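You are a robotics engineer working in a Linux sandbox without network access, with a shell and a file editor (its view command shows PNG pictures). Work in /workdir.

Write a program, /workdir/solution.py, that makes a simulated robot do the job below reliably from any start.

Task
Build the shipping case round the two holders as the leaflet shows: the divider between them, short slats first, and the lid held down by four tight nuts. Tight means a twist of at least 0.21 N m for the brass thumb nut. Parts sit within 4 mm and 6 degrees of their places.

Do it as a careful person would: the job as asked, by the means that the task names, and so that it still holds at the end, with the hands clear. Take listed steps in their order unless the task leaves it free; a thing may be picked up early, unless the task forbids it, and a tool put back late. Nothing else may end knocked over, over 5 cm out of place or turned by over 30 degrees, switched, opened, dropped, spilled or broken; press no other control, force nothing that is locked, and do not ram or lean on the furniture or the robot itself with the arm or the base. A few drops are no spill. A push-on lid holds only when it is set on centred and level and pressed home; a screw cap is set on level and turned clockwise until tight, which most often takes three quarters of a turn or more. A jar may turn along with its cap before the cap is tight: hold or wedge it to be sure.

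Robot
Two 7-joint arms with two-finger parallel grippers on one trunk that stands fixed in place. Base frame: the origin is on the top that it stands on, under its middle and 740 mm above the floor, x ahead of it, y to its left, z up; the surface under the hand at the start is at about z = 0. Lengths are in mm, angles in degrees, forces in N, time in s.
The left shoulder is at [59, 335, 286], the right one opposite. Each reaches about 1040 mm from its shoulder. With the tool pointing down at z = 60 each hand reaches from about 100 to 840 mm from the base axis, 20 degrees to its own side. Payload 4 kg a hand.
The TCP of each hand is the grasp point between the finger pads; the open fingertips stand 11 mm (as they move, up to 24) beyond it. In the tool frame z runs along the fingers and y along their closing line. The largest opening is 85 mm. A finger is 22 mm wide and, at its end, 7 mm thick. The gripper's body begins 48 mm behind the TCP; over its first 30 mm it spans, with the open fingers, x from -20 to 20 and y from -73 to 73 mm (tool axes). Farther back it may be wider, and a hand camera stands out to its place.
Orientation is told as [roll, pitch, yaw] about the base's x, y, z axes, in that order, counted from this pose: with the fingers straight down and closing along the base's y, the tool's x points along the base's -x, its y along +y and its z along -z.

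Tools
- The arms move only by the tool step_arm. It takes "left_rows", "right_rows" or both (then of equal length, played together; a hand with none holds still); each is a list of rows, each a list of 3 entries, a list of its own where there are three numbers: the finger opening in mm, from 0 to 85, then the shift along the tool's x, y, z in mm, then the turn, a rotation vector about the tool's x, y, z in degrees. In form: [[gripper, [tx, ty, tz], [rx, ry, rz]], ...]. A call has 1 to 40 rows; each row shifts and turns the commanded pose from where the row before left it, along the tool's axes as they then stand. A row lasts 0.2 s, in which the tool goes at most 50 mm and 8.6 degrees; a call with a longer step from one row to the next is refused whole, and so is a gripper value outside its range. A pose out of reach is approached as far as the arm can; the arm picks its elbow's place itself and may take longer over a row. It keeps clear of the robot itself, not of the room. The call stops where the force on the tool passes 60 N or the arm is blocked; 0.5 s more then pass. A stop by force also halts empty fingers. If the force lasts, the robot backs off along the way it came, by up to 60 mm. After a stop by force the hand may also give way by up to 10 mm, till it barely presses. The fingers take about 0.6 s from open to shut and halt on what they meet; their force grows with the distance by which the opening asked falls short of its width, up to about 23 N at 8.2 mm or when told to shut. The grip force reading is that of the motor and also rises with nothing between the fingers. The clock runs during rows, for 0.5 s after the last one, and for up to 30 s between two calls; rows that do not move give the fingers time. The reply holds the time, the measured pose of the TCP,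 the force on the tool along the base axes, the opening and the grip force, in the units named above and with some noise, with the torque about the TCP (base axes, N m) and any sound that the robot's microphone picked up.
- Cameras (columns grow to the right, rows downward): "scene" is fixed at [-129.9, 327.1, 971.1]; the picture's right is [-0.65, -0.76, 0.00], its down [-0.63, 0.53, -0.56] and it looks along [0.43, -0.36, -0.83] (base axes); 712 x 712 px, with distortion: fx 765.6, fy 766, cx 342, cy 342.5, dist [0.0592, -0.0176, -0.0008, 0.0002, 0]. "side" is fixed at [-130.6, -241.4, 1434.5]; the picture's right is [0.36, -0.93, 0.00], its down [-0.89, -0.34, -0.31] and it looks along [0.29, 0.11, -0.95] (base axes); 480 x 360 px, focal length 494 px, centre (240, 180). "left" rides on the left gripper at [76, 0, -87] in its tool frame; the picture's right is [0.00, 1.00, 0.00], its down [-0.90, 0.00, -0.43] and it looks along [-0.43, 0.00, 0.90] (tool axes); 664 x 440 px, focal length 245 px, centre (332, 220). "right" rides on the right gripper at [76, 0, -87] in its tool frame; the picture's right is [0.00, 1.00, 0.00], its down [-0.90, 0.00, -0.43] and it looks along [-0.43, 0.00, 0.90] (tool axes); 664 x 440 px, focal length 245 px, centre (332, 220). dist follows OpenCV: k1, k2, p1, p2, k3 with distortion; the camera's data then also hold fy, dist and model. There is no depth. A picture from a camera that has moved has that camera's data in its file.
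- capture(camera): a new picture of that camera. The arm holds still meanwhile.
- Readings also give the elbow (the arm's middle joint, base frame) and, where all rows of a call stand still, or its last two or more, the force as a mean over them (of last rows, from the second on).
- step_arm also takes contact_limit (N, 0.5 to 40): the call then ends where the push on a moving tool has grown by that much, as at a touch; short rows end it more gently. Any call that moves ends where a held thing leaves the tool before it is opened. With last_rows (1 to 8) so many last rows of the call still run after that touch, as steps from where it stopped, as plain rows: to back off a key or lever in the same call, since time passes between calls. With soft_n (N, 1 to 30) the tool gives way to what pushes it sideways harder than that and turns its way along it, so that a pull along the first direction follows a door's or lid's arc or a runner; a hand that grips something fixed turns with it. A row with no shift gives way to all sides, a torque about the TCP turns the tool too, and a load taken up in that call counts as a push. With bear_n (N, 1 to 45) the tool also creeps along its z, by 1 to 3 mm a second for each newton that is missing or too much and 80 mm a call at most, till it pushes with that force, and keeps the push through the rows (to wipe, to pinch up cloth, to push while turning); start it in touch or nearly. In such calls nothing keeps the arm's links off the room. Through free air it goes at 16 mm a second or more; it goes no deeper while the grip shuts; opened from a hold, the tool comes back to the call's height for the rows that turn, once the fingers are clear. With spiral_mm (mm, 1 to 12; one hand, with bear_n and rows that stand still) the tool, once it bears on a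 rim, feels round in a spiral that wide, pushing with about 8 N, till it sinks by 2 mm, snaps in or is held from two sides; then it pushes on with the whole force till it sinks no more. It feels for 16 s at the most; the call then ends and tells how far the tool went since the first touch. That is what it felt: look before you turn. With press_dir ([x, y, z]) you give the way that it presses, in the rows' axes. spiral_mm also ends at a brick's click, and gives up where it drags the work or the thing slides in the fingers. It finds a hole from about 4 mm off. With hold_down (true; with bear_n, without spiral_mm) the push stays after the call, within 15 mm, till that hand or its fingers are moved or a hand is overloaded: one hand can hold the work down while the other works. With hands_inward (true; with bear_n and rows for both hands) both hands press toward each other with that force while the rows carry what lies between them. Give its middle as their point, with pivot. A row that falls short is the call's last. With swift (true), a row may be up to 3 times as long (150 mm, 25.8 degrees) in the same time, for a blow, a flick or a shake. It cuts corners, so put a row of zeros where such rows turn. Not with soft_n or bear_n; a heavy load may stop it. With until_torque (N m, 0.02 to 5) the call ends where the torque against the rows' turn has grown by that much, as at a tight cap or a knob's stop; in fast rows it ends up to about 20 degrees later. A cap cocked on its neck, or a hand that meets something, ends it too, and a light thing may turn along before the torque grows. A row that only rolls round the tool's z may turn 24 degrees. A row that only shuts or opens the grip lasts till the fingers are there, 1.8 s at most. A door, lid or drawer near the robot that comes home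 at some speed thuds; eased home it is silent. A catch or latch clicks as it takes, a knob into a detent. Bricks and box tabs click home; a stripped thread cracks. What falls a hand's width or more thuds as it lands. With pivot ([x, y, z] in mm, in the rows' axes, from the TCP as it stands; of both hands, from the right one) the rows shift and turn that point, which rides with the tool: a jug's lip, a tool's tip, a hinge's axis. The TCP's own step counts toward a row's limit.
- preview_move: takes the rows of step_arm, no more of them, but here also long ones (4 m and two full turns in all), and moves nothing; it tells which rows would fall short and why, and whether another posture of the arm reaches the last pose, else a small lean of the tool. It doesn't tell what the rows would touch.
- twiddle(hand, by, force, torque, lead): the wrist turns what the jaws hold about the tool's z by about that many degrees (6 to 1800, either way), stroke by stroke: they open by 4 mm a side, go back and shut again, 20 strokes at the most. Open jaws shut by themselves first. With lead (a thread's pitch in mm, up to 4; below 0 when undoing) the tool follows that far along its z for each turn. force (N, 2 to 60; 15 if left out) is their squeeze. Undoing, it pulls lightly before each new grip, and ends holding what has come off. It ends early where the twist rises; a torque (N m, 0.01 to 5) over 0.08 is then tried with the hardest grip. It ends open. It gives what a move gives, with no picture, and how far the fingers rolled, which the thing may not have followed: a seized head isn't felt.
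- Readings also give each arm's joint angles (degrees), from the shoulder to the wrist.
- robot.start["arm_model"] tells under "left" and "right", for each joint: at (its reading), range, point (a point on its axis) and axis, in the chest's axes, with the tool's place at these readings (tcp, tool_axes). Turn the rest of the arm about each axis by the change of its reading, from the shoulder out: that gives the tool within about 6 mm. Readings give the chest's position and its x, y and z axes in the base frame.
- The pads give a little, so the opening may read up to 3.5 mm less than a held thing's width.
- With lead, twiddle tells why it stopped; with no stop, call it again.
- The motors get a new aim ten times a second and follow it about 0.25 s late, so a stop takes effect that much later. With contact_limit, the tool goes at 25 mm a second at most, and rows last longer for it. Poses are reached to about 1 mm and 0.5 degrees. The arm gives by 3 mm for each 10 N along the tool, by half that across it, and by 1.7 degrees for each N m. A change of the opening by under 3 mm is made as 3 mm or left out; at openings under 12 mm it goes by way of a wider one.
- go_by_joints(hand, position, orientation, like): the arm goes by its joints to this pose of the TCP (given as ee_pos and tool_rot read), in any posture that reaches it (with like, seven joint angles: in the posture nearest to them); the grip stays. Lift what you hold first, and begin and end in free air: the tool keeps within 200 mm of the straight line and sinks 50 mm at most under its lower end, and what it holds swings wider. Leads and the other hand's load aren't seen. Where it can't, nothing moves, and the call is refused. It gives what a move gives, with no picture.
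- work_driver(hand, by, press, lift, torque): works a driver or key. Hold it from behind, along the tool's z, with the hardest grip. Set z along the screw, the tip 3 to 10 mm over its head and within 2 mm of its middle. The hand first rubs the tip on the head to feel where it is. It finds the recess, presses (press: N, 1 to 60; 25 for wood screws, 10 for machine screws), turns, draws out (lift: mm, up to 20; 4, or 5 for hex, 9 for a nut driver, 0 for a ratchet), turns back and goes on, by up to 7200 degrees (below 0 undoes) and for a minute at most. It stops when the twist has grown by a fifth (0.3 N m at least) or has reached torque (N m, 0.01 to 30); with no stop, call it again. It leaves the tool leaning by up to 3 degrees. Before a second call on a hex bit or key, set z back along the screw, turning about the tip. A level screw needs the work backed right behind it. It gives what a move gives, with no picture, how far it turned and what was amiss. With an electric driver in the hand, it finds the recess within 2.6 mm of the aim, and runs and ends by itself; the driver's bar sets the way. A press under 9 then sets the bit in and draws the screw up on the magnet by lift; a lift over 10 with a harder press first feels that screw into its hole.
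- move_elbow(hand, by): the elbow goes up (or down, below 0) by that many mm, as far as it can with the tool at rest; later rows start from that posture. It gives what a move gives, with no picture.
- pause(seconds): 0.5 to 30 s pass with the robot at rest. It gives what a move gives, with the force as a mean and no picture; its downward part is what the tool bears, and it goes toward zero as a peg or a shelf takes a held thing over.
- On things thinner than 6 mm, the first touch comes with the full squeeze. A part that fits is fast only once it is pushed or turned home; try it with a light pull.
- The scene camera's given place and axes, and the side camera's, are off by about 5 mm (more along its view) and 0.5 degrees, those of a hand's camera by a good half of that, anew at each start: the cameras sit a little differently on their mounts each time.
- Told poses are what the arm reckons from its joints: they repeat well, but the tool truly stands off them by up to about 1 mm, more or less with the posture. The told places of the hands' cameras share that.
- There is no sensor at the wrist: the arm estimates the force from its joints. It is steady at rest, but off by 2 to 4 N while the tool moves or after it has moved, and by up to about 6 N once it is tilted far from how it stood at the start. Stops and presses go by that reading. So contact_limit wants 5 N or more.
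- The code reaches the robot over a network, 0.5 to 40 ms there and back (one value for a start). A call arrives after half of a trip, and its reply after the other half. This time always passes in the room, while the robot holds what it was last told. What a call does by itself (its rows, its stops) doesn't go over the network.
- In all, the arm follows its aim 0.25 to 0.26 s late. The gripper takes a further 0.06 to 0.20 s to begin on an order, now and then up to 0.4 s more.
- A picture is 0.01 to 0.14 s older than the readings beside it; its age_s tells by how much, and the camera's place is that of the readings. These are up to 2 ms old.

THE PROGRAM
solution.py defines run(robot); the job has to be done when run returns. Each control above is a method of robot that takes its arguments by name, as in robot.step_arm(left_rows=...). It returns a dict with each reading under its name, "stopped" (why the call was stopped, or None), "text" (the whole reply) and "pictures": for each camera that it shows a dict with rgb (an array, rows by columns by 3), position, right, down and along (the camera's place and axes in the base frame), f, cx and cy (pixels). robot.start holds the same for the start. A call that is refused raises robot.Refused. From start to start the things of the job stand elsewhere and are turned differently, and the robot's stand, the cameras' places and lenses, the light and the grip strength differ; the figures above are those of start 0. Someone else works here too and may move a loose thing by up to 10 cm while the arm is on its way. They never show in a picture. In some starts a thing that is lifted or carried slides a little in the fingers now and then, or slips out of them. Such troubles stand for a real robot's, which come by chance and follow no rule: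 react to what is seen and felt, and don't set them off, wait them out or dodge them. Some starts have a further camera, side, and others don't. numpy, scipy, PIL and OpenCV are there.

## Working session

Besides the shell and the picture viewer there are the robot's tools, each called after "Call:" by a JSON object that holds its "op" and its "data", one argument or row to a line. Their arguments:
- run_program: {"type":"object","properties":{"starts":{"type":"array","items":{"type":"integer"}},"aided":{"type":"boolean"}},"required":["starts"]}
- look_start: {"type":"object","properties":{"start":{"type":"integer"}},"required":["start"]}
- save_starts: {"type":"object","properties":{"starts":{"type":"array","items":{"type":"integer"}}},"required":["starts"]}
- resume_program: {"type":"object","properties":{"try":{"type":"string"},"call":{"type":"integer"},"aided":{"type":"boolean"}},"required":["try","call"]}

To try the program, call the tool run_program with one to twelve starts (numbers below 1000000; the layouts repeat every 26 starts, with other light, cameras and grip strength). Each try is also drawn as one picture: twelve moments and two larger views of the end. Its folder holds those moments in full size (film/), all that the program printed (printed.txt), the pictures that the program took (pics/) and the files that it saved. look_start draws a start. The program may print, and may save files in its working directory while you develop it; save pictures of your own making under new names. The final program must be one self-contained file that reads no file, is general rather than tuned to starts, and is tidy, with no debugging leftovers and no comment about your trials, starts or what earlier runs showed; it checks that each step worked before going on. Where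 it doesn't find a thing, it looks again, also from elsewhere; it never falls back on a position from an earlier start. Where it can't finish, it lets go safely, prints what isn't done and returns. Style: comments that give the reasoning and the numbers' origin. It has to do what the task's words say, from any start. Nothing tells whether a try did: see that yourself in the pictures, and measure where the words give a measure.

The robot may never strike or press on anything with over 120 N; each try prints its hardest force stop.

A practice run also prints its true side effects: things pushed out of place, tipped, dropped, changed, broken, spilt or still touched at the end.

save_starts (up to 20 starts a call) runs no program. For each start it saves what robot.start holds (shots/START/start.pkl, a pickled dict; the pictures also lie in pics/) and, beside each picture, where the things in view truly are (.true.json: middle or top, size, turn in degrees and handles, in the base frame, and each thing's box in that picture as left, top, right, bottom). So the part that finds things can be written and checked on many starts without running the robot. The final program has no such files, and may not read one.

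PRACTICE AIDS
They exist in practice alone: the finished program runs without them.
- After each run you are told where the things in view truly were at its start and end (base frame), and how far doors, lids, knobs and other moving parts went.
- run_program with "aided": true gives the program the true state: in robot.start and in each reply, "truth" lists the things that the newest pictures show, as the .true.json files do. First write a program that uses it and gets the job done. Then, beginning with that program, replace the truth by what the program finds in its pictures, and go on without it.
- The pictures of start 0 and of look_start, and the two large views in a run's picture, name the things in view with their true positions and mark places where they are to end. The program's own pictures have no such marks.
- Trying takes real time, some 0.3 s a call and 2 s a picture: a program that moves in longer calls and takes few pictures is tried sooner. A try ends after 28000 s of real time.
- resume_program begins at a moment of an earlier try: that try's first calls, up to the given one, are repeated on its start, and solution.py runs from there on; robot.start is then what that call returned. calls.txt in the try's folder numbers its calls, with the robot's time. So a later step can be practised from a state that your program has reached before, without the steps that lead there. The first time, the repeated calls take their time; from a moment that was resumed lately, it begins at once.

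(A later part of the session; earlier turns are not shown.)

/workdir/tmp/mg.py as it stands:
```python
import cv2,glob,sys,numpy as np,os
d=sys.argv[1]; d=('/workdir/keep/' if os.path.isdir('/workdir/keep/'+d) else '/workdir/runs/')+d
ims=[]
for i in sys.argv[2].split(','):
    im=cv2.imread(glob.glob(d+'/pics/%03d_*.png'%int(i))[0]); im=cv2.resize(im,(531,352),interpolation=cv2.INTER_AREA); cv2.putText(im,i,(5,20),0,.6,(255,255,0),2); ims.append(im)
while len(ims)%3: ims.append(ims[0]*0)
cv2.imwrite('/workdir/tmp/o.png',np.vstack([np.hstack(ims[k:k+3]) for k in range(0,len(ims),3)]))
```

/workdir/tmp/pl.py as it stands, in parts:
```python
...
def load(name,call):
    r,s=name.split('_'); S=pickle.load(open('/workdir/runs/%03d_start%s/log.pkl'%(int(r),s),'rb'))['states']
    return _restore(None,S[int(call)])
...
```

View /workdir/tmp/o1.png

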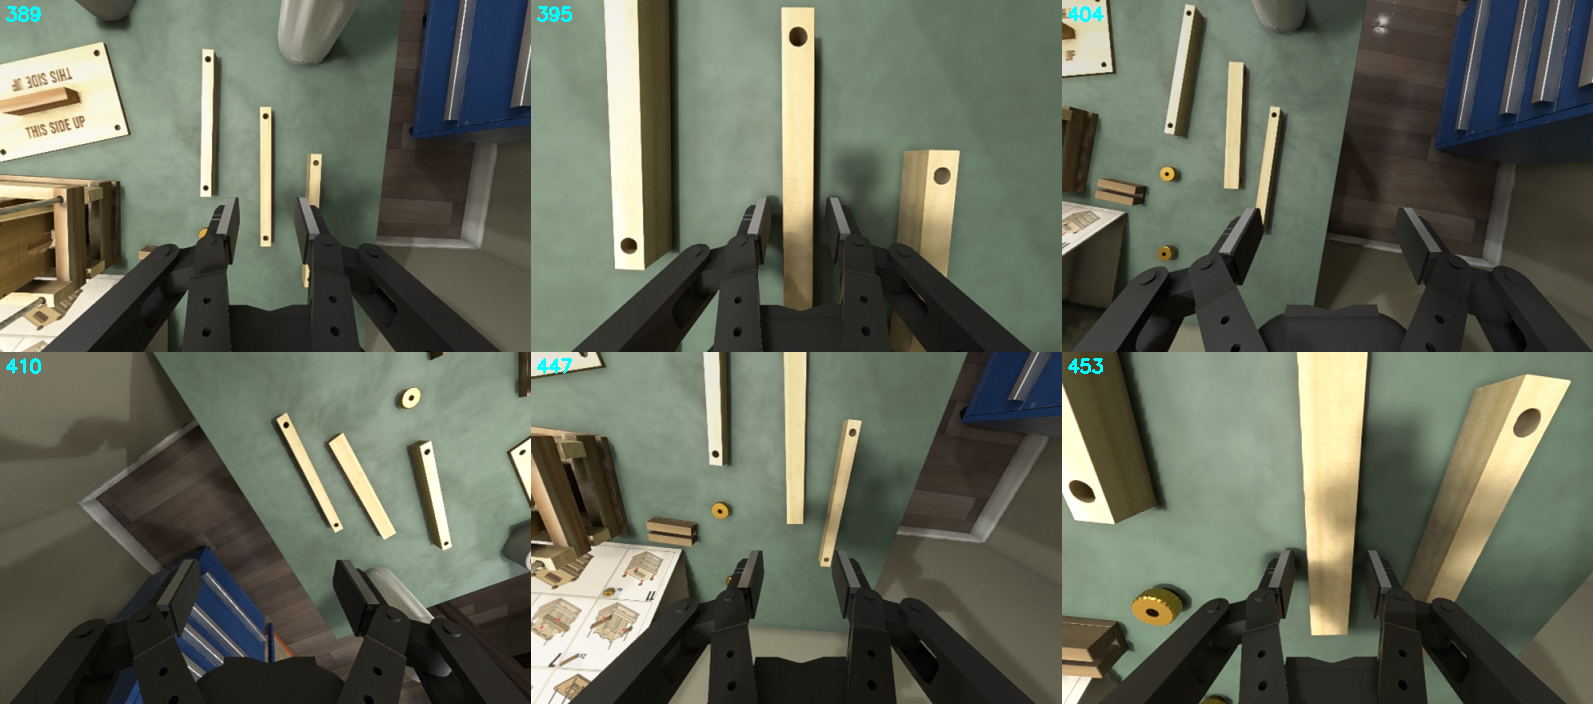

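View /workdir/tmp/o2.png

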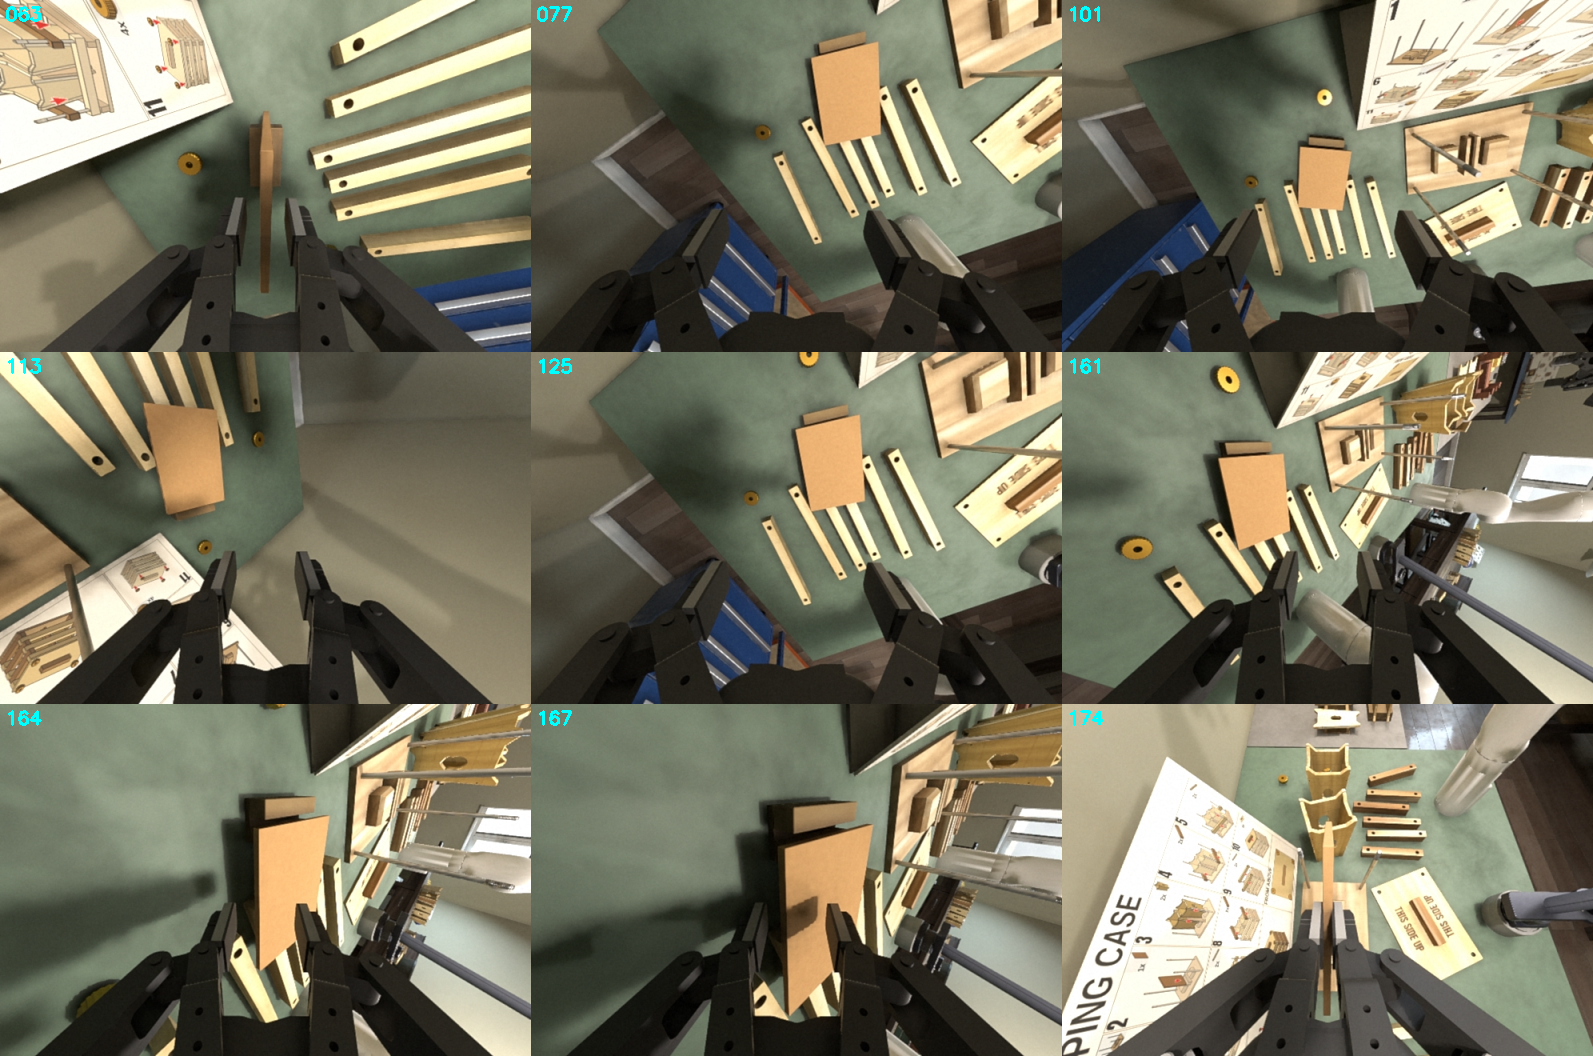

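```bash
cd /workdir && cat > tmp/callof.py <<'EOF'
import sys,os,glob
d='/workdir/runs/'+sys.argv[1]
ids=sorted(int(os.path.basename(f).split('_')[0]) for f in glob.glob(d+'/pics/*.png')); ids=[i for i in ids if i]
L=[l.split() for l in open(d+'/calls.txt')]; caps=[int(l[0]) for l in L if l[-1]=='capture']
m=dict(zip(ids,caps))
a,b=m[int(sys.argv[2])],m[int(sys.argv[3])]
print('; '.join(' '.join(l) for l in L[a-1:b]))
EOF
python3 tmp/callof.py 057_start174 395 404; python3 tmp/callof.py 057_start174 420 436; python3 tmp/callof.py 057_start174 442 459; python3 tmp/callof.py 057_start178 108 118; ls runs/057_start174/pics | grep png | sed 's/.png//' | sort -n | awk -F_ '$1>450 && $1<560' | tr '\n' ' '; grep -n -A22 "^def hand_solids" dev/p1_geometry.py;  grep -n -B2 -A12 "^def hand_points" dev/p1_geometry.py; grep -n "hand_points\|hand_solids" dev/p*.py | cut -c1-170
```

```text
357 446.3 s capture; 358 447.0 s step_arm; 359 448.1 s step_arm; 360 449.8 s step_arm; 361 450.7 s step_arm; 362 451.6 s step_arm; 363 453.5 s step_arm; 364 454.5 s pause; 365 454.5 s capture
380 474.5 s capture; 381 477.5 s step_arm; 382 478.5 s pause; 383 478.5 s capture; 384 484.1 s step_arm; 385 485.1 s pause; 386 485.1 s capture; 387 486.9 s step_arm; 388 487.7 s move_elbow; 389 490.8 s go_by_joints; 390 493.9 s step_arm; 391 494.9 s pause; 392 494.9 s capture; 393 498.7 s step_arm; 394 499.7 s pause; 395 499.7 s capture
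401 509.4 s capture; 402 534.1 s step_arm; 403 535.5 s step_arm; 404 536.6 s pause; 405 536.6 s capture; 406 538.1 s step_arm; 407 539.1 s pause; 408 539.1 s capture; 409 541.7 s step_arm; 410 542.7 s pause; 411 542.7 s capture; 412 543.8 s step_arm; 413 552.3 s step_arm; 414 553.9 s step_arm; 415 559.9 s step_arm; 416 561.0 s pause; 417 561.0 s capture
89 151.6 s capture; 90 186.1 s step_arm; 91 187.2 s step_arm; 92 188.2 s pause; 93 188.3 s capture; 94 189.9 s step_arm; 95 191.2 s step_arm; 96 193.8 s step_arm; 97 194.8 s pause; 98 194.9 s capture
453_left 459_left 463_right 466_right 469_right 476_right 479_right 482_right 490_right 494_right 497_right 500_right 503_right 507_right 510_right 513_right 519_right 523_right 526_right 529_right 532_right 536_right 539_right 542_right 548_right 552_right 556_left 559_left 161:def hand_solids(opening):
162-    return np.array([box(*piece) for piece in gripper_pieces(opening) + CAMERA_AND_WRIST])
163-
164-
165-@functools.cache
166-def hand_points(opening):
167-    """Points all over the hand, for testing how near it comes to things."""
168-    clouds = []
169-    for *spans, frame in gripper_pieces(opening) + CAMERA_AND_WRIST:
170-        ticks = [np.linspace(a, b, int(np.clip(abs(b - a) // 9 + 2, 3, 6))) for a, b in spans]
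171-        clouds.append(carry(frame, list(itertools.product(*ticks))))
172-    return np.vstack(clouds)
173-
174-
175-# ---------------------------------------------------------------- the parts' shapes
176-
177-def edge(a, b, faces, count=None, drop=(0, 0, 0), radius=0.0):
178-    """Sample points of a straight edge, as rows of: point, direction, the normals of the two
179-    faces that meet there, the way across the second face, and a radius for the flank of a rod.
180-    The edge shows where either normal reaches GRAZING toward the eye; so a shortened normal
181-    asks for a squarer view of its face."""
182-    a, b = np.array(a, float), np.array(b, float)
183-    length = np.linalg.norm(b - a)
164-
165-@functools.cache
166:def hand_points(opening):
167-    """Points all over the hand, for testing how near it comes to things."""
168-    clouds = []
169-    for *spans, frame in gripper_pieces(opening) + CAMERA_AND_WRIST:
170-        ticks = [np.linspace(a, b, int(np.clip(abs(b - a) // 9 + 2, 3, 6))) for a, b in spans]
171-        clouds.append(carry(frame, list(itertools.product(*ticks))))
172-    return np.vstack(clouds)
173-
174-
175-# ---------------------------------------------------------------- the parts' shapes
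176-
177-def edge(a, b, faces, count=None, drop=(0, 0, 0), radius=0.0):
178-    """Sample points of a straight edge, as rows of: point, direction, the normals of the two
dev/p1_geometry.py:161:def hand_solids(opening):
dev/p1_geometry.py:166:def hand_points(opening):
dev/p2_vision.py:70:        fingers = hand_solids(round(self.opening))[:-len(CAMERA_AND_WRIST)]
dev/p3_arm.py:90:        points = hand_points(round(self.opening))
dev/p4_job.py:80:    return tool[2, 2] < -0.45 and carry(tool, hand_points(round(width)))[:, 2].min() > 1.5
dev/p4_job.py:361:            if strain < 1 and clearance(carry(low, hand_points(round(step.shape.width) + 8)), solids) > 0.5:
dev/p4_job.py:384:            points = np.vstack([carry(there, hand_points(opening)) for there in way])
dev/p4_job.py:387:            if room > -2 and points[:, 2].min() > 1.5 and clearance(own, hand_solids(opening)) > 1:
dev/p4_job.py:427:            room = min(clearance(carry(inverse(grasp) @ take @ pose(z=-back), hand_points(width + 20)),
dev/p4_job.py:428:                                 hand_solids(plan.opening)) for back in (0, HOVER / 2))
dev/p4_job.py:477:                    if arm.strain(there) < 1 and clearance(carry(there, hand_points(6)), solids) > 2:
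dev/p4_job.py:588:                       moved(hand_solids(round(giver.opening)), giver.tool))
dev/p4_job.py:633:                 and clearance(carry(tool, np.vstack([hand_points(20), corners])), self.fixed) > 30]
```

```bash
cd /workdir && sed -n 84,163p dev/p1_geometry.py; grep -n -A16 "^def case_shape" dev/p1_geometry.py; cat > solution.py <<'EOF'
def run(robot):
    print("\n".join(l for l in robot.start["text"].split("\n") if not l.startswith(("right", "chest"))), robot.start["stopped"])
    for c in ("scene", "side", "left"):
        try: robot.capture(camera=c)
        except Exception as e: print(e)
EOF
```

```text
    """Level distance between two poses."""
    return float(np.linalg.norm(a[:2, 3] - b[:2, 3]))


def differ(a, b):
    """Whether two poses are more than 4 mm or 4 degrees apart."""
    return np.abs(untwist(inverse(a) @ b)).max() > 4


def box(xs, ys, zs, frame=np.eye(4)):
    """A solid: six planes (n, d), with n.p + d < 0 inside."""
    planes = [np.r_[sign * axis, -sign * bound]
              for axis, span in zip((X, Y, Z), (xs, ys, zs))
              for sign, bound in ((-1, min(span)), (1, max(span)))]
    return np.array(planes) @ inverse(frame)


def moved(solids, frame):
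    return np.reshape(solids, (-1, 6, 4)) @ inverse(frame)


def clearance(points, solids):
    """How far the points stay outside the solids (never more than the true distance)."""
    if len(solids) == 0:
        return np.inf
    depth = solids[:, :, :3] @ np.reshape(points, (-1, 3)).T + solids[:, :, 3:]
    return float(depth.max(axis=1).min())


def hidden(points, eye, solids, margin=1.0):
    """For each point: does the sight line from the eye pass through a solid before it?"""
    if len(solids) == 0:
        return np.zeros(len(points), bool)
    at_eye = (solids[:, :, :3] @ eye + solids[:, :, 3] - margin)[:, :, None]
    slope = solids[:, :, :3] @ (points - eye).T
    cut = -at_eye / np.where(np.abs(slope) < 1e-9, 1e-9, slope)
    enter = np.where(slope < 0, cut, 0.0).max(axis=1)
    leave = np.where(slope >= 0, cut, np.inf).min(axis=1)
    before = 1.0 - 4.0 / np.linalg.norm(points - eye, axis=1)
    return (enter < np.minimum(leave, before)).any(axis=0)


# ---------------------------------------------------------------- the gripper's shape

def finger_joint(opening):
    """(y, z) in the tool frame of the pin that carries a finger. It swings on a 57.5 mm link,
    which gives the stated 11 to 24 mm by which the tips stand beyond the TCP."""
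    y = 7.5 + opening / 2
    return y, -77.5 + np.sqrt(57.5 ** 2 - (y - 13.2) ** 2)


def tip_reach(opening):
    return finger_joint(opening)[1] + 44.5


def gripper_pieces(opening):
    """The gripper as boxes (x span, y span, z span, frame) in the tool frame."""
    y, z = finger_joint(opening)
    crank = np.radians(33.3) - np.arcsin((y - 13.2) / 57.5)
    elbow = (30.6 + 31.7 * np.cos(crank), -83.5 + 31.7 * np.sin(crank))
    links = [((13.2, -77.5), (y, z), 19.5, 6.0), (elbow, (y + 18, z - 6.5), 13.5, 6.0),
             ((y + 18, z - 6.5), (y, z), 11.0, 6.0), ((y + 3, z), (y - 2, z + 26), 11.0, 5.0)]
    pieces = []
    for side in (pose(), pose(yaw=180)):
        pieces.append(((-11, 11), (opening / 2, opening / 2 + 7), (z + 5, z + 44.5), side))
        for (y0, z0), (y1, z1), half_x, half in links:
            along = pose(0, y0, z0, roll=np.degrees(np.arctan2(y0 - y1, z1 - z0)))
            length = np.hypot(y1 - y0, z1 - z0)
            pieces.append(((-half_x, half_x), (-half, half), (-half, length + 2), side @ along))
    pieces.append(((-38, 38), (-38, 38), (-150, -64), pose()))      # the palm
    return pieces


CAMERA_AND_WRIST = [((58, 96), (-22, 22), (-115, -78), pose()), ((-48, 85), (-48, 48), (-350, -135), pose())]


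@functools.cache
def hand_solids(opening):
    return np.array([box(*piece) for piece in gripper_pieces(opening) + CAMERA_AND_WRIST])

262:def case_shape():
263-    floor, rods = top_face((-PLATE_X, PLATE_X), (-PLATE_Y, PLATE_Y), FLOOR_TOP, FLOOR_TOP), []
264-    solids = [box((-PLATE_X, PLATE_X), (-PLATE_Y, PLATE_Y), (0, FLOOR_TOP))]
265-    for side in (-1, 1):                # a rail beside the divider's slot, and the block for a holder
266-        rail = (5.8 * side, 12.0 * side)
267-        floor += [row for y in rail for row in edge((-40, y, RAIL_TOP), (40, y, RAIL_TOP), (Z, Z), 8)]
268-        solids.append(box((-40, 40), rail, (0, RAIL_TOP)))
269-        solids.append(box((-23, 23), (-19, 19), (0, BLOCK_TOP), pose(y=HOLDER_Y * side)))
270-    for x, y in RODS:
271-        for side in (-1, 1):            # the tips are sampled densely: under the lid nothing else shows
272-            rods += edge((x, y, 30), (x, y, NUT_SEAT), (Z, Z), 28, radius=side * ROD_RADIUS)
273-            rods += edge((x, y, NUT_SEAT + 3), (x, y, ROD_TOP), (Z, Z), 6, radius=side * ROD_RADIUS)
274-        rods += ring(x, y, ROD_TOP, ROD_RADIUS - 1, 12)
275-        solids.append(box((x - 4, x + 4), (y - 4, y + 4), (0, ROD_TOP)))
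276-    return Shape("case", [floor, rods], 0.4, solids, [(x, y, FLOOR_TOP) for x in (-55, 55) for y in (-70, 0, 70)])
277-
278-
```

Call:
{"op": "resume_program", "data": {
  "try": "057_start178",
  "call": 94
}}

```text
start 178: the program ran to its end; ended at 190 s after 3 calls; force stops 1, the hardest at 60 N; side effects: none; picture: runs/058_start178/film.png
truly, at the start (base frame, mm): case floor middle [405.0, 40.0, 99.0], turned -90.0 degrees; short slat middle [255.0, -156.0, 14.0], turned -3.0 degrees; short slat middle [238.0, -208.0, 14.0], turned 0.0 degrees; long slat middle [270.0, 225.0, 14.0], turned 7.0 degrees; long slat middle [283.0, 280.0, 14.0], turned 2.0 degrees; short slat middle [246.0, -249.0, 14.0], turned -2.0 degrees; short slat middle [271.0, -299.0, 14.0], turned -4.0 degrees; long slat middle [312.0, 336.0, 14.0], turned 0.0 degrees; long slat middle [300.0, 372.0, 14.0], turned 0.0 degrees; short slat middle [231.0, -344.0, 14.0], turned -2.0 degrees; short slat middle [225.0, -424.0, 14.0], turned 21.0 degrees; long slat middle [299.0, 418.0, 14.0], turned -1.0 degrees; long slat middle [268.0, 510.0, 14.0], turned -8.0 degrees; waxed holder middle [421.0, -173.0, 79.0], turned -74.0 degrees; waxed holder middle [422.0, -317.0, 79.0], turned -88.0 degrees; card divider middle [481.0, 317.0, 76.0], turned -108.0 degrees
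truly, at the end (base frame, mm): case floor middle [404.0, 42.0, 99.0], turned -91.0 degrees; short slat middle [255.0, -156.0, 14.0], turned -3.0 degrees; short slat middle [238.0, -208.0, 14.0], turned 0.0 degrees; long slat middle [270.0, 225.0, 14.0], turned 7.0 degrees; long slat middle [283.0, 280.0, 14.0], turned 2.0 degrees; short slat middle [246.0, -249.0, 14.0], turned -2.0 degrees; short slat middle [271.0, -299.0, 14.0], turned -4.0 degrees; long slat middle [312.0, 336.0, 14.0], turned 0.0 degrees; long slat middle [300.0, 372.0, 14.0], turned 0.0 degrees; short slat middle [231.0, -344.0, 14.0], turned -2.0 degrees; short slat middle [225.0, -424.0, 14.0], turned 21.0 degrees; long slat middle [299.0, 418.0, 14.0], turned -1.0 degrees; long slat middle [268.0, 510.0, 14.0], turned -8.0 degrees; waxed holder middle [421.0, -173.0, 79.0], turned -74.0 degrees; waxed holder middle [422.0, -317.0, 79.0], turned -88.0 degrees; card divider middle [414.0, 338.0, 30.0], turned -108.0 degrees
time: 189.9
left_ee_pos: [427.1, 248.2, 126.7]
left_tool_rot: [46.0, 0.6, -17.3]
left_ft_force: [1.8, -0.8, -0.1]
left_moment: [0.03, 0.07, 0.41]
left_grip_width: 39.6
left_gripper_force: 0.0
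left_joint angles: [12.9, 50.8, -48.8, 109.5, 64.2, 91.3, 101.2]
left_elbow: [375.9, 264.9, 556.0]
left joints allow a turn about the tool's z of: [80.0, -360.0]
stops so far: 1, the hardest at 60 N
stopped in row 6 (left hand): the force on the tool passed its limit at 60 N (the readings are from after the stop); the commanded pose is now the measured one stopped in row 6 (left hand): the force on the tool passed its limit at 60 N (the readings are from after the stop); the commanded pose is now the measured one
```

Call:
{"op": "resume_program", "data": {
  "try": "057_start174",
  "call": 388
}}

```text
start 174: the program ran to its end; ended at 488 s after 3 calls; force stops 0; side effects: none; picture: runs/059_start174/film.png
truly, at the start (base frame, mm): case floor middle [395.0, -105.0, 99.0], turned -91.0 degrees; short slat middle [242.0, -287.0, 14.0], turned 13.0 degrees; short slat middle [245.0, -347.0, 14.0], turned -2.0 degrees; long slat middle [265.0, 73.0, 14.0], turned -7.0 degrees; long slat middle [300.0, 124.0, 14.0], turned 0.0 degrees; short slat middle [252.0, -393.0, 14.0], turned 0.0 degrees; short slat middle [196.0, -431.0, 14.0], turned -3.0 degrees; long slat middle [217.0, 175.0, 14.0], turned 0.0 degrees; long slat middle [250.0, 224.0, 14.0], turned 6.0 degrees; short slat middle [199.0, -480.0, 14.0], turned 4.0 degrees; short slat middle [244.0, -533.0, 14.0], turned 3.0 degrees; long slat middle [300.0, 276.0, 14.0], turned 3.0 degrees; long slat middle [372.0, 361.0, 14.0], turned 2.0 degrees; waxed holder middle [415.0, -328.0, 79.0], turned -114.0 degrees; waxed holder middle [475.0, -451.0, 79.0], turned -89.0 degrees; card divider middle [458.0, 94.0, 76.0], turned -92.0 degrees
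truly, at the end (base frame, mm): case floor middle [395.0, -105.0, 99.0], turned -90.0 degrees; short slat middle [396.0, -2.0, 80.0], turned -1.0 degrees; short slat middle [395.0, -3.0, 26.0], turned 0.0 degrees; long slat middle [333.0, -105.0, 53.0], turned 89.0 degrees; long slat middle [457.0, -106.0, 53.0], turned 90.0 degrees; short slat middle [394.0, -208.0, 26.0], turned 0.0 degrees; short slat middle [395.0, -207.0, 80.0], turned 0.0 degrees; long slat middle [217.0, 175.0, 14.0], turned 0.0 degrees; long slat middle [458.0, -105.0, 107.0], turned 90.0 degrees; short slat middle [199.0, -480.0, 14.0], turned 4.0 degrees; short slat middle [244.0, -533.0, 14.0], turned 3.0 degrees; long slat middle [299.0, 284.0, 9.0], turned 7.0 degrees; long slat middle [372.0, 361.0, 14.0], turned 2.0 degrees; waxed holder middle [396.0, -152.0, 91.0], turned -90.0 degrees; waxed holder middle [394.0, -59.0, 91.0], turned -91.0 degrees; card divider middle [396.0, -106.0, 82.0], turned -1.0 degrees
time: 487.7
left_ee_pos: [351.3, 181.2, 429.2]
left_tool_rot: [0.0, 0.3, 37.9]
left_ft_force: [-0.4, -0.1, -1.1]
left_moment: [0.09, -0.22, -0.18]
left_grip_width: 85.2
left_gripper_force: 0.0
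left_joint angles: [-31.9, 7.8, -67.4, 80.6, 7.0, 96.3, 107.5]
left_elbow: [99.0, 365.1, 703.2]
left hand out of reach, approached as far as the arm can: row 1 None
```

```bash
cd /workdir && python3 tmp/callof.py 057_start174 459 529 | sed 's/ s step_arm//g; s/ s pause/p/g; s/ s capture/c/g'; ls runs/058_start178/pics; python3 - <<'EOF'
import cv2,glob,numpy as np
fs=[f for f in sorted(glob.glob('/workdir/runs/058_start178/pics/*.png')) if 'scene' in f or 'side' in f][-2:]
ims=[cv2.imread(f) for f in fs]; ims=[cv2.resize(i,(i.shape[1]*560//i.shape[0],560)) for i in ims]
cv2.imwrite('/workdir/tmp/o1.png',np.hstack(ims))
EOF
python3 tmp/mg.py 057_start174 459,469,476,482,490,494
```

```text
417 561.0c; 418 564.9; 419 565.9p; 420 566.0c; 421 567.1; 422 568.1p; 423 568.1c; 424 570.6; 425 571.6p; 426 571.7c; 427 572.4; 428 573.5; 429 574.6; 430 576.1; 431 580.6; 432 581.6p; 433 581.6c; 434 586.0; 435 587.0p; 436 587.1c; 437 588.4; 438 589.4p; 439 589.4c; 440 590.6; 441 591.3; 442 592.0; 443 592.7; 444 594.8; 445 595.8p; 446 595.8c; 447 596.8; 448 597.5; 449 598.5p; 450 598.5c; 451 604.1; 452 605.1p; 453 605.1c; 454 606.8; 455 607.8p; 456 607.8c; 457 610.3; 458 611.4p; 459 611.4c; 460 612.5; 461 614.4; 462 615.4p; 463 615.4c; 464 620.4; 465 621.4p; 466 621.5c; 467 622.7; 468 623.7p; 469 623.7c; 470 624.9; 471 625.6; 472 627.7; 473 628.7p; 474 628.7c; 475 629.6; 476 630.5; 477 631.5p; 478 631.5c; 479 637.7; 480 638.8p; 481 638.8c; 482 640.4; 483 641.5p; 484 641.5c
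116_scene.json
116_scene.png
117_side.json
117_side.png
118_left.json
118_left.png
```

View /workdir/tmp/o1.png

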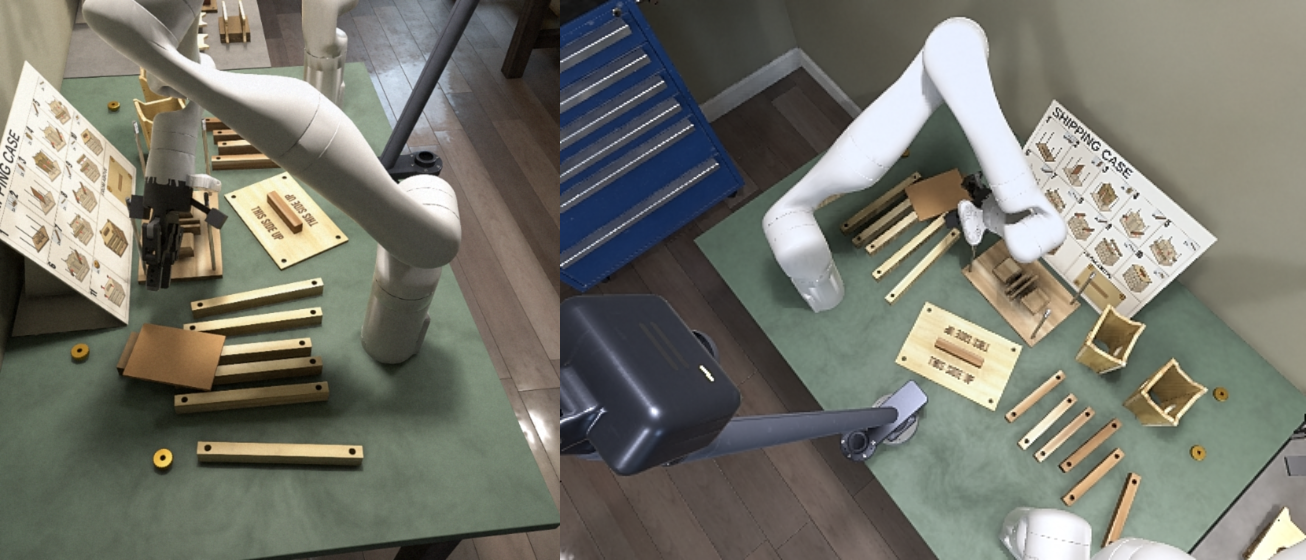

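View /workdir/tmp/o.png

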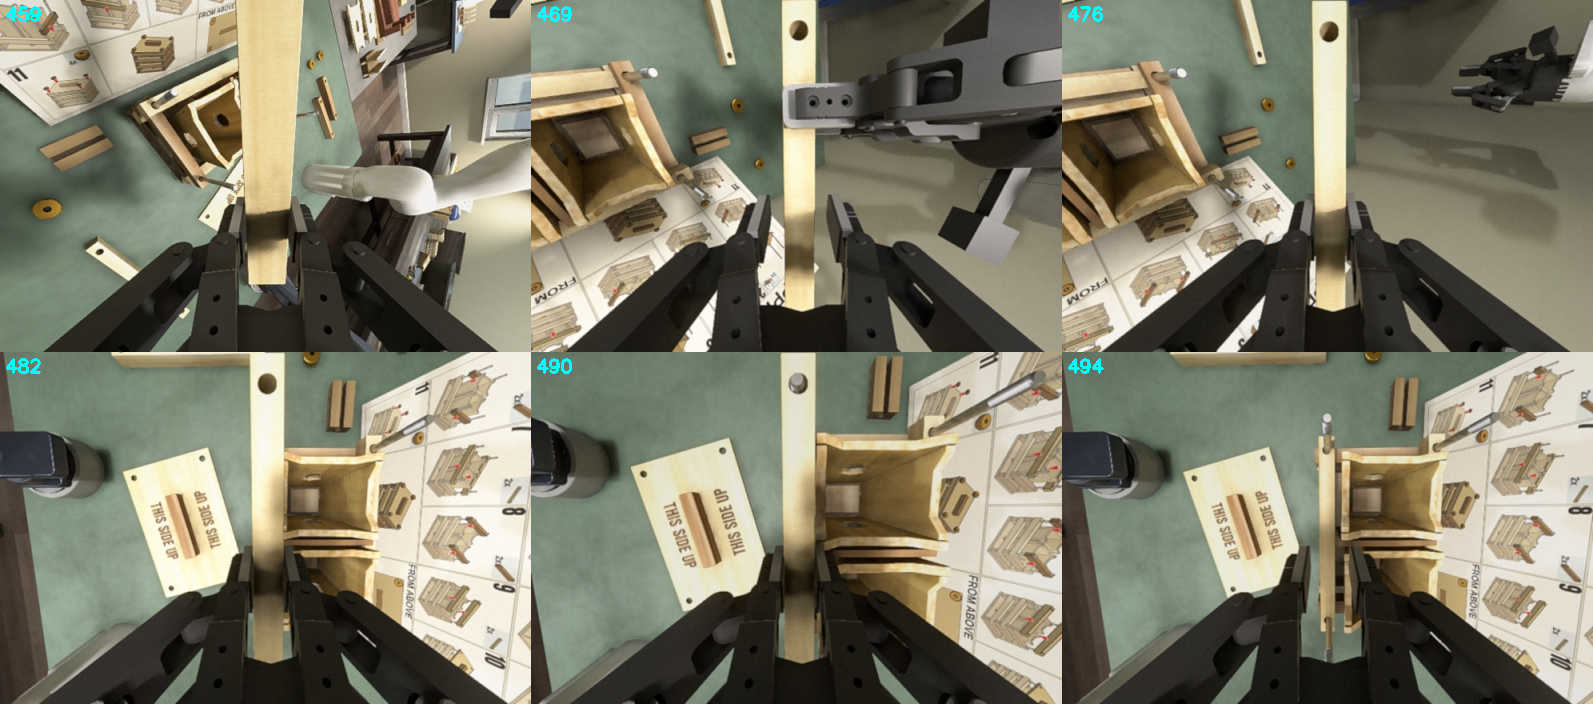

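Call:
{"op": "resume_program", "data": {
  "try": "057_start174",
  "call": 428
}}

```text
start 174: the program ran to its end; ended at 574 s after 3 calls; force stops 0; side effects: cr long4 is still touched; picture: runs/060_start174/film.png
truly, at the start (base frame, mm): case floor middle [395.0, -105.0, 99.0], turned -91.0 degrees; short slat middle [242.0, -287.0, 14.0], turned 13.0 degrees; short slat middle [245.0, -347.0, 14.0], turned -2.0 degrees; long slat middle [265.0, 73.0, 14.0], turned -7.0 degrees; long slat middle [300.0, 124.0, 14.0], turned 0.0 degrees; short slat middle [252.0, -393.0, 14.0], turned 0.0 degrees; short slat middle [196.0, -431.0, 14.0], turned -3.0 degrees; long slat middle [217.0, 175.0, 14.0], turned 0.0 degrees; long slat middle [250.0, 224.0, 14.0], turned 6.0 degrees; short slat middle [199.0, -480.0, 14.0], turned 4.0 degrees; short slat middle [244.0, -533.0, 14.0], turned 3.0 degrees; long slat middle [300.0, 276.0, 14.0], turned 3.0 degrees; long slat middle [372.0, 361.0, 14.0], turned 2.0 degrees; waxed holder middle [415.0, -328.0, 79.0], turned -114.0 degrees; waxed holder middle [475.0, -451.0, 79.0], turned -89.0 degrees; card divider middle [458.0, 94.0, 76.0], turned -92.0 degrees
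truly, at the end (base frame, mm): case floor middle [395.0, -105.0, 99.0], turned -90.0 degrees; short slat middle [396.0, -2.0, 80.0], turned -1.0 degrees; short slat middle [395.0, -3.0, 26.0], turned 0.0 degrees; long slat middle [333.0, -105.0, 53.0], turned 89.0 degrees; long slat middle [457.0, -106.0, 53.0], turned 90.0 degrees; short slat middle [394.0, -208.0, 26.0], turned 0.0 degrees; short slat middle [395.0, -207.0, 80.0], turned 0.0 degrees; long slat middle [217.0, 175.0, 14.0], turned 0.0 degrees; long slat middle [458.0, -105.0, 107.0], turned 90.0 degrees; short slat middle [199.0, -480.0, 14.0], turned 4.0 degrees; short slat middle [244.0, -533.0, 14.0], turned 3.0 degrees; long slat middle [423.0, 13.0, 330.0], turned 158.0 degrees; long slat middle [372.0, 361.0, 14.0], turned 2.0 degrees; waxed holder middle [396.0, -152.0, 91.0], turned -90.0 degrees; waxed holder middle [394.0, -59.0, 91.0], turned -91.0 degrees; card divider middle [396.0, -106.0, 82.0], turned -1.0 degrees
time: 573.5
left_ee_pos: [368.3, 46.1, 327.7]
left_tool_rot: [41.7, 13.2, 158.5]
left_ft_force: [0.2, -2.2, -4.2]
left_mean force: [-0.21, -1.8, -3.35]
left_moment: [0.14, -0.22, -0.26]
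left_grip_width: 26.8
left_gripper_force: 25.3
left_joint angles: [6.1, 9.2, -6.9, 109.2, -47.3, 65.7, 35.7]
left_elbow: [127.0, 328.0, 700.9] None
```

```bash
cd /workdir && python3 - <<'EOF'
import json,glob,os,numpy as np
fs=sorted(glob.glob(f'/workdir/runs/057_start178/pics/*_left.json'),key=lambda f:int(os.path.basename(f).split('_')[0]))
out=[]
for f in fs:
    n=int(os.path.basename(f).split('_')[0])
    p=np.round(json.load(open(f))['position']).astype(int).tolist()
    if 330<n<1400 and p[2]<300: out.append('%d%s'%(n,p))
print(' '.join(out).replace(', ',','))
EOF
```

```text
522[272,344,179] 549[232,219,180] 552[232,219,137] 580[245,279,180] 583[246,278,138] 669[261,419,181] 672[261,418,138] 699[344,500,158] 702[345,500,113] 717[342,-33,287] 789[212,371,171] 816[246,340,180] 860[523,352,173] 900[510,373,174] 943[524,355,174] 971[189,336,185] 974[190,337,142] 999[245,373,180] 1002[245,374,137]
```

```bash
cd /workdir && python3 tmp/mg.py 057_start178 522,789,816,860,900,943,971,974,999; python3 - <<'EOF'
L=[l.split() for l in open('/workdir/runs/057_start174/calls.txt')]
t=[float(l[1]) for l in L]
out=[]
for k in range(600,len(L)):
    if L[k][-1]=='pause': continue
    out.append('\n%d:'%(k+1) if L[k][-1]=='capture' and k+4<len(L) and all(x[-1]=='step_arm' for x in L[k+1:k+6]) else 'c' if L[k][-1]=='capture' else '%d'%round(10*(t[k]-t[k-1])))
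print(' '.join(out))
EOF
```

```text
c 39 21 c 23 c 34 c 18 c 42 c 31 c 47 20 c 23 c 33 c 19 c 42 c 31 c 62 31 c 17 c 26 c 11 73 c 36 c 19 c 30 c 14 8 15 c 14 7 c 23 c 32 
677: 25 11 68 9 47 9 11 11 9 9 7 11 7 7 8 7 7 7 7 14 14 27 7 9 16 14 13 8 9 7 7 7 7 7 7 7 7 8 7 7 7 13 14 26 7 11 36 9 27 7 11 7 7 7 8 7 7 7 13 11 22 7 11 48 14 48 7 11 22 9 14 9 11 7 7 8 7 7 7 7 13 11 21 8 11 59 9 50 7 9 7 7 7 7 7 8 7 13 9 21 7 9 7 8 7 7 7 7 7 13 14 21 7 10 7 7 7 7 7 7 7 7 8 7 7 9 7 c 30 c 45 c 16 c 25 c 16 75 c 64 c 19 c 29 c 12 7 17 c 9 7 c 40 c 37 
846: 26 9 59 11 59 7 11 64 14 51 7 9 58 9 51 7 9 85 9 51 7 11 66 9 39 7 9 8 7 7 7 7 7 7 21 22 20 7 9 64 10 51 7 11 7 7 7 7 8 7 7 13 9 20 7 11 8 7 7 7 7 7 7 7 7 7 8 7 9 7 c 32 c 69 38 c 17 c 25 c 12 57 c 30 c 25 c 22 c 13 7 15 c 14 7 c 20 c 30 
959: 24 11 87 9 51 7 11 58 9 52 7 11 39 9 26 7 14 8 7 7 7 7 7 7 20 9 20 7 11 58 15 51 7 11 51 9 51 7 11 56 14 35 7 9 7 7 7 7 7 8 7 13 11 22 7 11 7 7 7 7 7 7 8 13 18 23 9 11 7 7 7 7 8 7 7 9 9 17 7 11 8 7 8 7 7 7 7 7 7 7 8 7 9 7 c 35 c 21 c 17 c 26 c 11 75 c 30 c 19 c 28 c 13 7 15 c 14 8 c 24 c 36 
1095: 24 9 57 9 49 7 9 48 10 47 8 11 16 9 15 7 11 7 7 8 7 7 7 7 19 13 21 8 11 47 10 49 7 17 33 9 30 7 11 7 7 7 7 7 7 7 14 15 23 7 9 22 14 15 7 11 8 7 7 7 7 7 7 15 9 21 7 9 49 14 49 7 9 7 7 7 8 7 7 7 13 14 21 7 9 7 7 7 7 7 9 7 7 7 7 7 7 11 7 c 28 c 35 38 c 32 
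1206: 24 9 7 7 7 7 7 9 9 c 29 c 30 c 38 
1226: 23 10 7 14 7 15 7 7 17 7 c 35 c 55 36 c 30 
1248: 23 10 7 7 7 7 7 15 16 9 c 28 c 35
```

View /workdir/tmp/o.png

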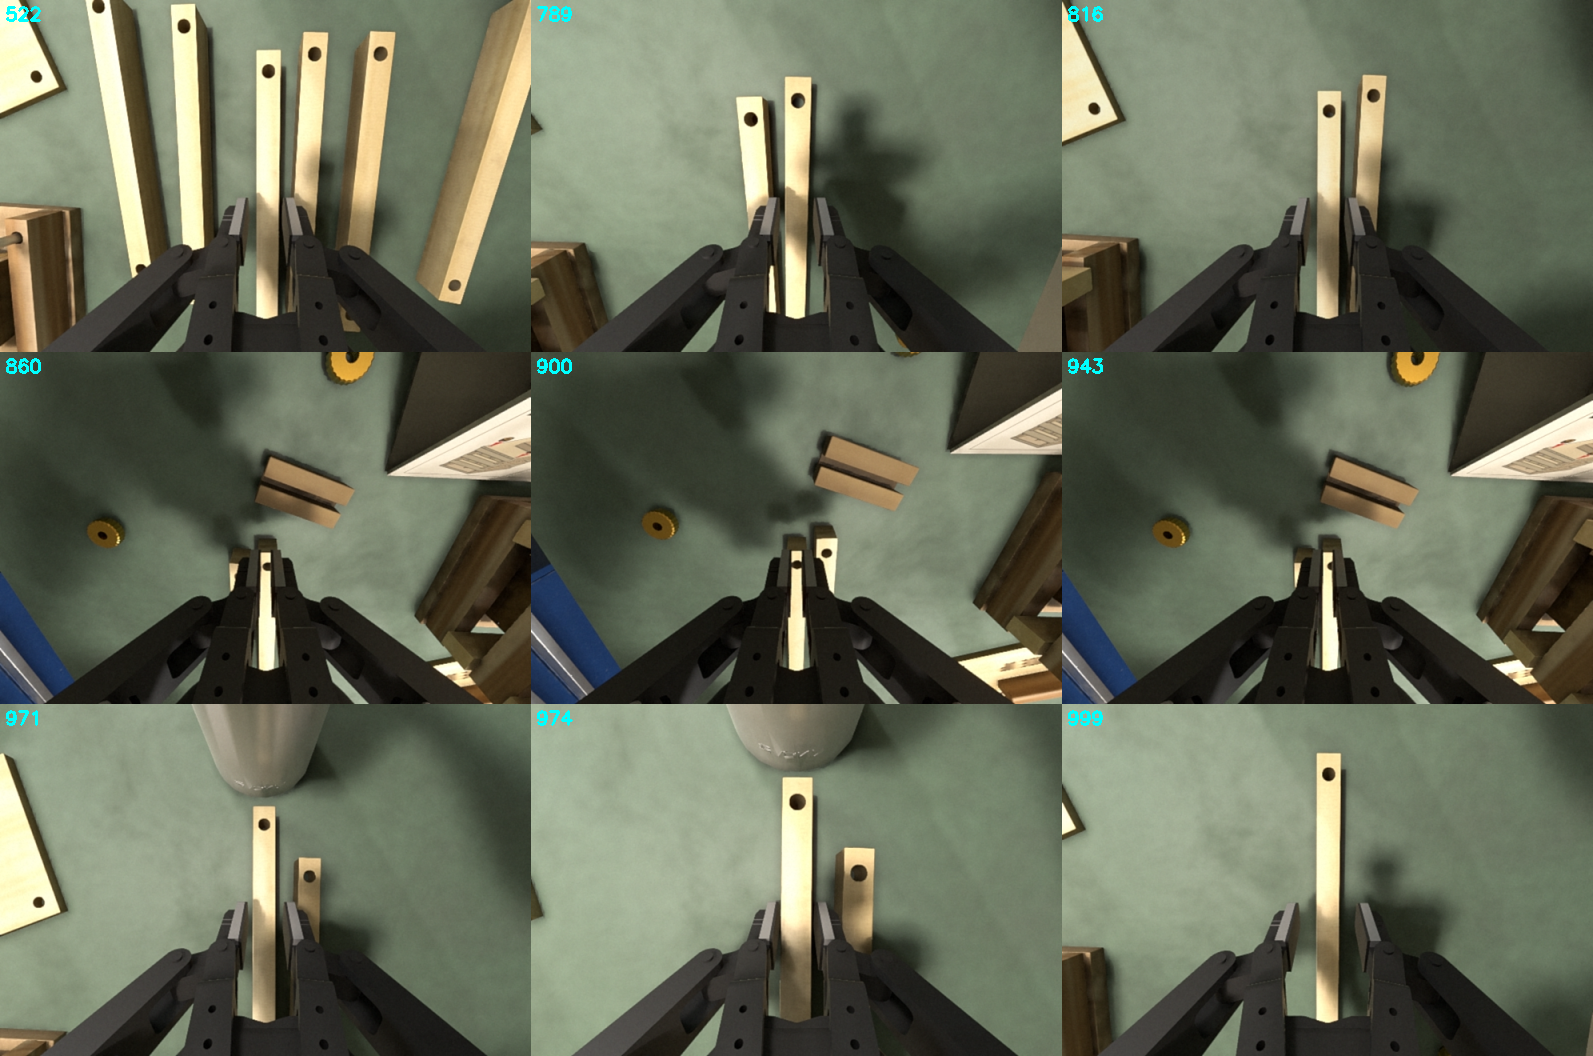

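```bash
cd /workdir && python3 tmp/callof.py 057_start178 522 549 | cut -c1-200; python3 tmp/callof.py 057_start178 549 552;  python3 tmp/callof.py 057_start178 789 816 | cut -c1-200; cat > solution.py <<'EOF'
def run(robot):
    print("\n".join(l for l in robot.start["text"].split("\n") if not l.startswith(("chest"))), robot.start["stopped"])
    for c in ("scene", "left", "right"):
        robot.capture(camera=c)
EOF
```

```text
478 820.6 s capture; 479 822.7 s step_arm; 480 824.4 s step_arm; 481 826.0 s step_arm; 482 827.0 s pause; 483 827.0 s capture; 484 829.4 s step_arm; 485 830.4 s pause; 486 830.5 s capture; 487 834.0 s
504 862.5 s capture; 505 865.1 s step_arm; 506 866.1 s pause; 507 866.1 s capture
738 1156.5 s capture; 739 1158.6 s step_arm; 740 1160.3 s step_arm; 741 1161.9 s step_arm; 742 1162.9 s pause; 743 1163.0 s capture; 744 1165.3 s step_arm; 745 1166.3 s pause; 746 1166.4 s capture; 74
```

Call:
{"op": "resume_program", "data": {
  "try": "057_start174",
  "call": 676
}}

```text
start 174: the program ran to its end; ended at 856 s after 3 calls; force stops 1, the hardest at 61 N; side effects: none; picture: runs/061_start174/film.png
truly, at the start (base frame, mm): case floor middle [395.0, -105.0, 99.0], turned -91.0 degrees; short slat middle [242.0, -287.0, 14.0], turned 13.0 degrees; short slat middle [245.0, -347.0, 14.0], turned -2.0 degrees; long slat middle [265.0, 73.0, 14.0], turned -7.0 degrees; long slat middle [300.0, 124.0, 14.0], turned 0.0 degrees; short slat middle [252.0, -393.0, 14.0], turned 0.0 degrees; short slat middle [196.0, -431.0, 14.0], turned -3.0 degrees; long slat middle [217.0, 175.0, 14.0], turned 0.0 degrees; long slat middle [250.0, 224.0, 14.0], turned 6.0 degrees; short slat middle [199.0, -480.0, 14.0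], turned 4.0 degrees; short slat middle [244.0, -533.0, 14.0], turned 3.0 degrees; long slat middle [300.0, 276.0, 14.0], turned 3.0 degrees; long slat middle [372.0, 361.0, 14.0], turned 2.0 degrees; waxed holder middle [415.0, -328.0, 79.0], turned -114.0 degrees; waxed holder middle [475.0, -451.0, 79.0], turned -89.0 degrees; card divider middle [458.0, 94.0, 76.0], turned -92.0 degrees
truly, at the end (base frame, mm): case floor middle [395.0, -105.0, 99.0], turned -90.0 degrees; short slat middle [396.0, -2.0, 80.0], turned -1.0 degrees; short slat middle [395.0, -2.0, 26.0], turned 0.0 degrees; long slat middle [333.0, -105.0, 53.0], turned 89.0 degrees; long slat middle [457.0, -106.0, 53.0], turned 90.0 degrees; short slat middle [394.0, -208.0, 26.0], turned 0.0 degrees; short slat middle [395.0, -207.0, 80.0], turned 0.0 degrees; long slat middle [457.0, -107.0, 134.0], turned 90.0 degrees; long slat middle [458.0, -105.0, 107.0], turned 90.0 degrees; short slat middle [199.0, -480.0, 14.0], turned 4.0 degrees; short slat middle [268.0, -540.0, 9.0], turned 3.0 degrees; long slat middle [333.0, -106.0, 107.0], turned 90.0 degrees; long slat middle [334.0, -104.0, 134.0], turned 90.0 degrees; waxed holder middle [396.0, -152.0, 91.0], turned -90.0 degrees; waxed holder middle [394.0, -59.0, 91.0], turned -91.0 degrees; card divider middle [396.0, -106.0, 82.0], turned -1.0 degrees
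time: 856.0
left_ee_pos: [422.0, 500.4, 314.7]
left_tool_rot: [0.1, 0.3, 39.8]
left_ft_force: [-1.1, -0.7, -0.4]
left_mean force: [-1.01, -0.67, -0.33]
left_moment: [0.1, -0.39, -0.22]
left_grip_width: 85.2
left_gripper_force: 0.1
left_joint angles: [-65.8, 22.1, -58.0, 88.6, 18.9, 80.2, 146.5]
left_elbow: [115.0, 473.0, 677.9]
right_ee_pos: [356.8, -900.0, 353.1]
right_tool_rot: [5.2, -27.2, -93.3]
right_ft_force: [-1.4, 1.0, 0.3]
right_mean force: [-1.26, 0.91, 0.34]
right_moment: [0.15, 0.0, 0.02]
right_grip_width: 34.0
right_gripper_force: 0.1
right_joint angles: [-88.6, 44.0, -72.3, 66.2, 64.2, 79.5, 114.5]
right_elbow: [57.0, -617.9, 593.0]
stops so far: 1, the hardest at 61 N None
```

Call:
{"op": "resume_program", "data": {
  "try": "057_start174",
  "call": 444
}}

```text
start 174: the program ran to its end; ended at 595 s after 3 calls; force stops 0; side effects: cr long4 is still touched; picture: runs/062_start174/film.png
truly, at the start (base frame, mm): case floor middle [395.0, -105.0, 99.0], turned -91.0 degrees; short slat middle [242.0, -287.0, 14.0], turned 13.0 degrees; short slat middle [245.0, -347.0, 14.0], turned -2.0 degrees; long slat middle [265.0, 73.0, 14.0], turned -7.0 degrees; long slat middle [300.0, 124.0, 14.0], turned 0.0 degrees; short slat middle [252.0, -393.0, 14.0], turned 0.0 degrees; short slat middle [196.0, -431.0, 14.0], turned -3.0 degrees; long slat middle [217.0, 175.0, 14.0], turned 0.0 degrees; long slat middle [250.0, 224.0, 14.0], turned 6.0 degrees; short slat middle [199.0, -480.0, 14.0], turned 4.0 degrees; short slat middle [244.0, -533.0, 14.0], turned 3.0 degrees; long slat middle [300.0, 276.0, 14.0], turned 3.0 degrees; long slat middle [372.0, 361.0, 14.0], turned 2.0 degrees; waxed holder middle [415.0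, -328.0, 79.0], turned -114.0 degrees; waxed holder middle [475.0, -451.0, 79.0], turned -89.0 degrees; card divider middle [458.0, 94.0, 76.0], turned -92.0 degrees
truly, at the end (base frame, mm): case floor middle [395.0, -105.0, 99.0], turned -90.0 degrees; short slat middle [396.0, -2.0, 80.0], turned -1.0 degrees; short slat middle [395.0, -3.0, 26.0], turned 0.0 degrees; long slat middle [333.0, -105.0, 53.0], turned 89.0 degrees; long slat middle [457.0, -106.0, 53.0], turned 90.0 degrees; short slat middle [394.0, -208.0, 26.0], turned 0.0 degrees; short slat middle [395.0, -207.0, 80.0], turned 0.0 degrees; long slat middle [217.0, 175.0, 14.0], turned 0.0 degrees; long slat middle [458.0, -105.0, 107.0], turned 90.0 degrees; short slat middle [199.0, -480.0, 14.0], turned 4.0 degrees; short slat middle [244.0, -533.0, 14.0], turned 3.0 degrees; long slat middle [334.0, -105.0, 180.0], turned 89.0 degrees; long slat middle [372.0, 361.0, 14.0], turned 2.0 degrees; waxed holder middle [396.0, -152.0, 91.0], turned -90.0 degrees; waxed holder middle [394.0, -59.0, 91.0], turned -91.0 degrees; card divider middle [396.0, -106.0, 82.0], turned -1.0 degrees
time: 594.6
left_ee_pos: [419.9, 499.3, 300.5]
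left_tool_rot: [0.0, 0.1, 40.3]
left_ft_force: [-0.5, 0.1, -1.5]
left_moment: [-0.13, -0.08, -0.31]
left_grip_width: 43.2
left_gripper_force: 0.0
left_joint angles: [-33.5, 13.6, -10.2, 92.4, 2.4, 74.3, 162.6]
left_elbow: [139.0, 389.1, 695.2]
right_ee_pos: [335.1, -108.4, 198.6]
right_tool_rot: [-0.3, 19.3, -90.9]
right_ft_force: [0.7, 0.2, 2.5]
right_moment: [-0.06, -0.04, -0.03]
right_grip_width: 18.0
right_gripper_force: 25.4
right_joint angles: [-22.7, 16.5, -55.5, 121.7, -4.7, 38.8, 62.1]
right_elbow: [163.0, -382.0, 691.0]
right joints allow a turn about the tool's z of: [260.0, -200.0] None
```

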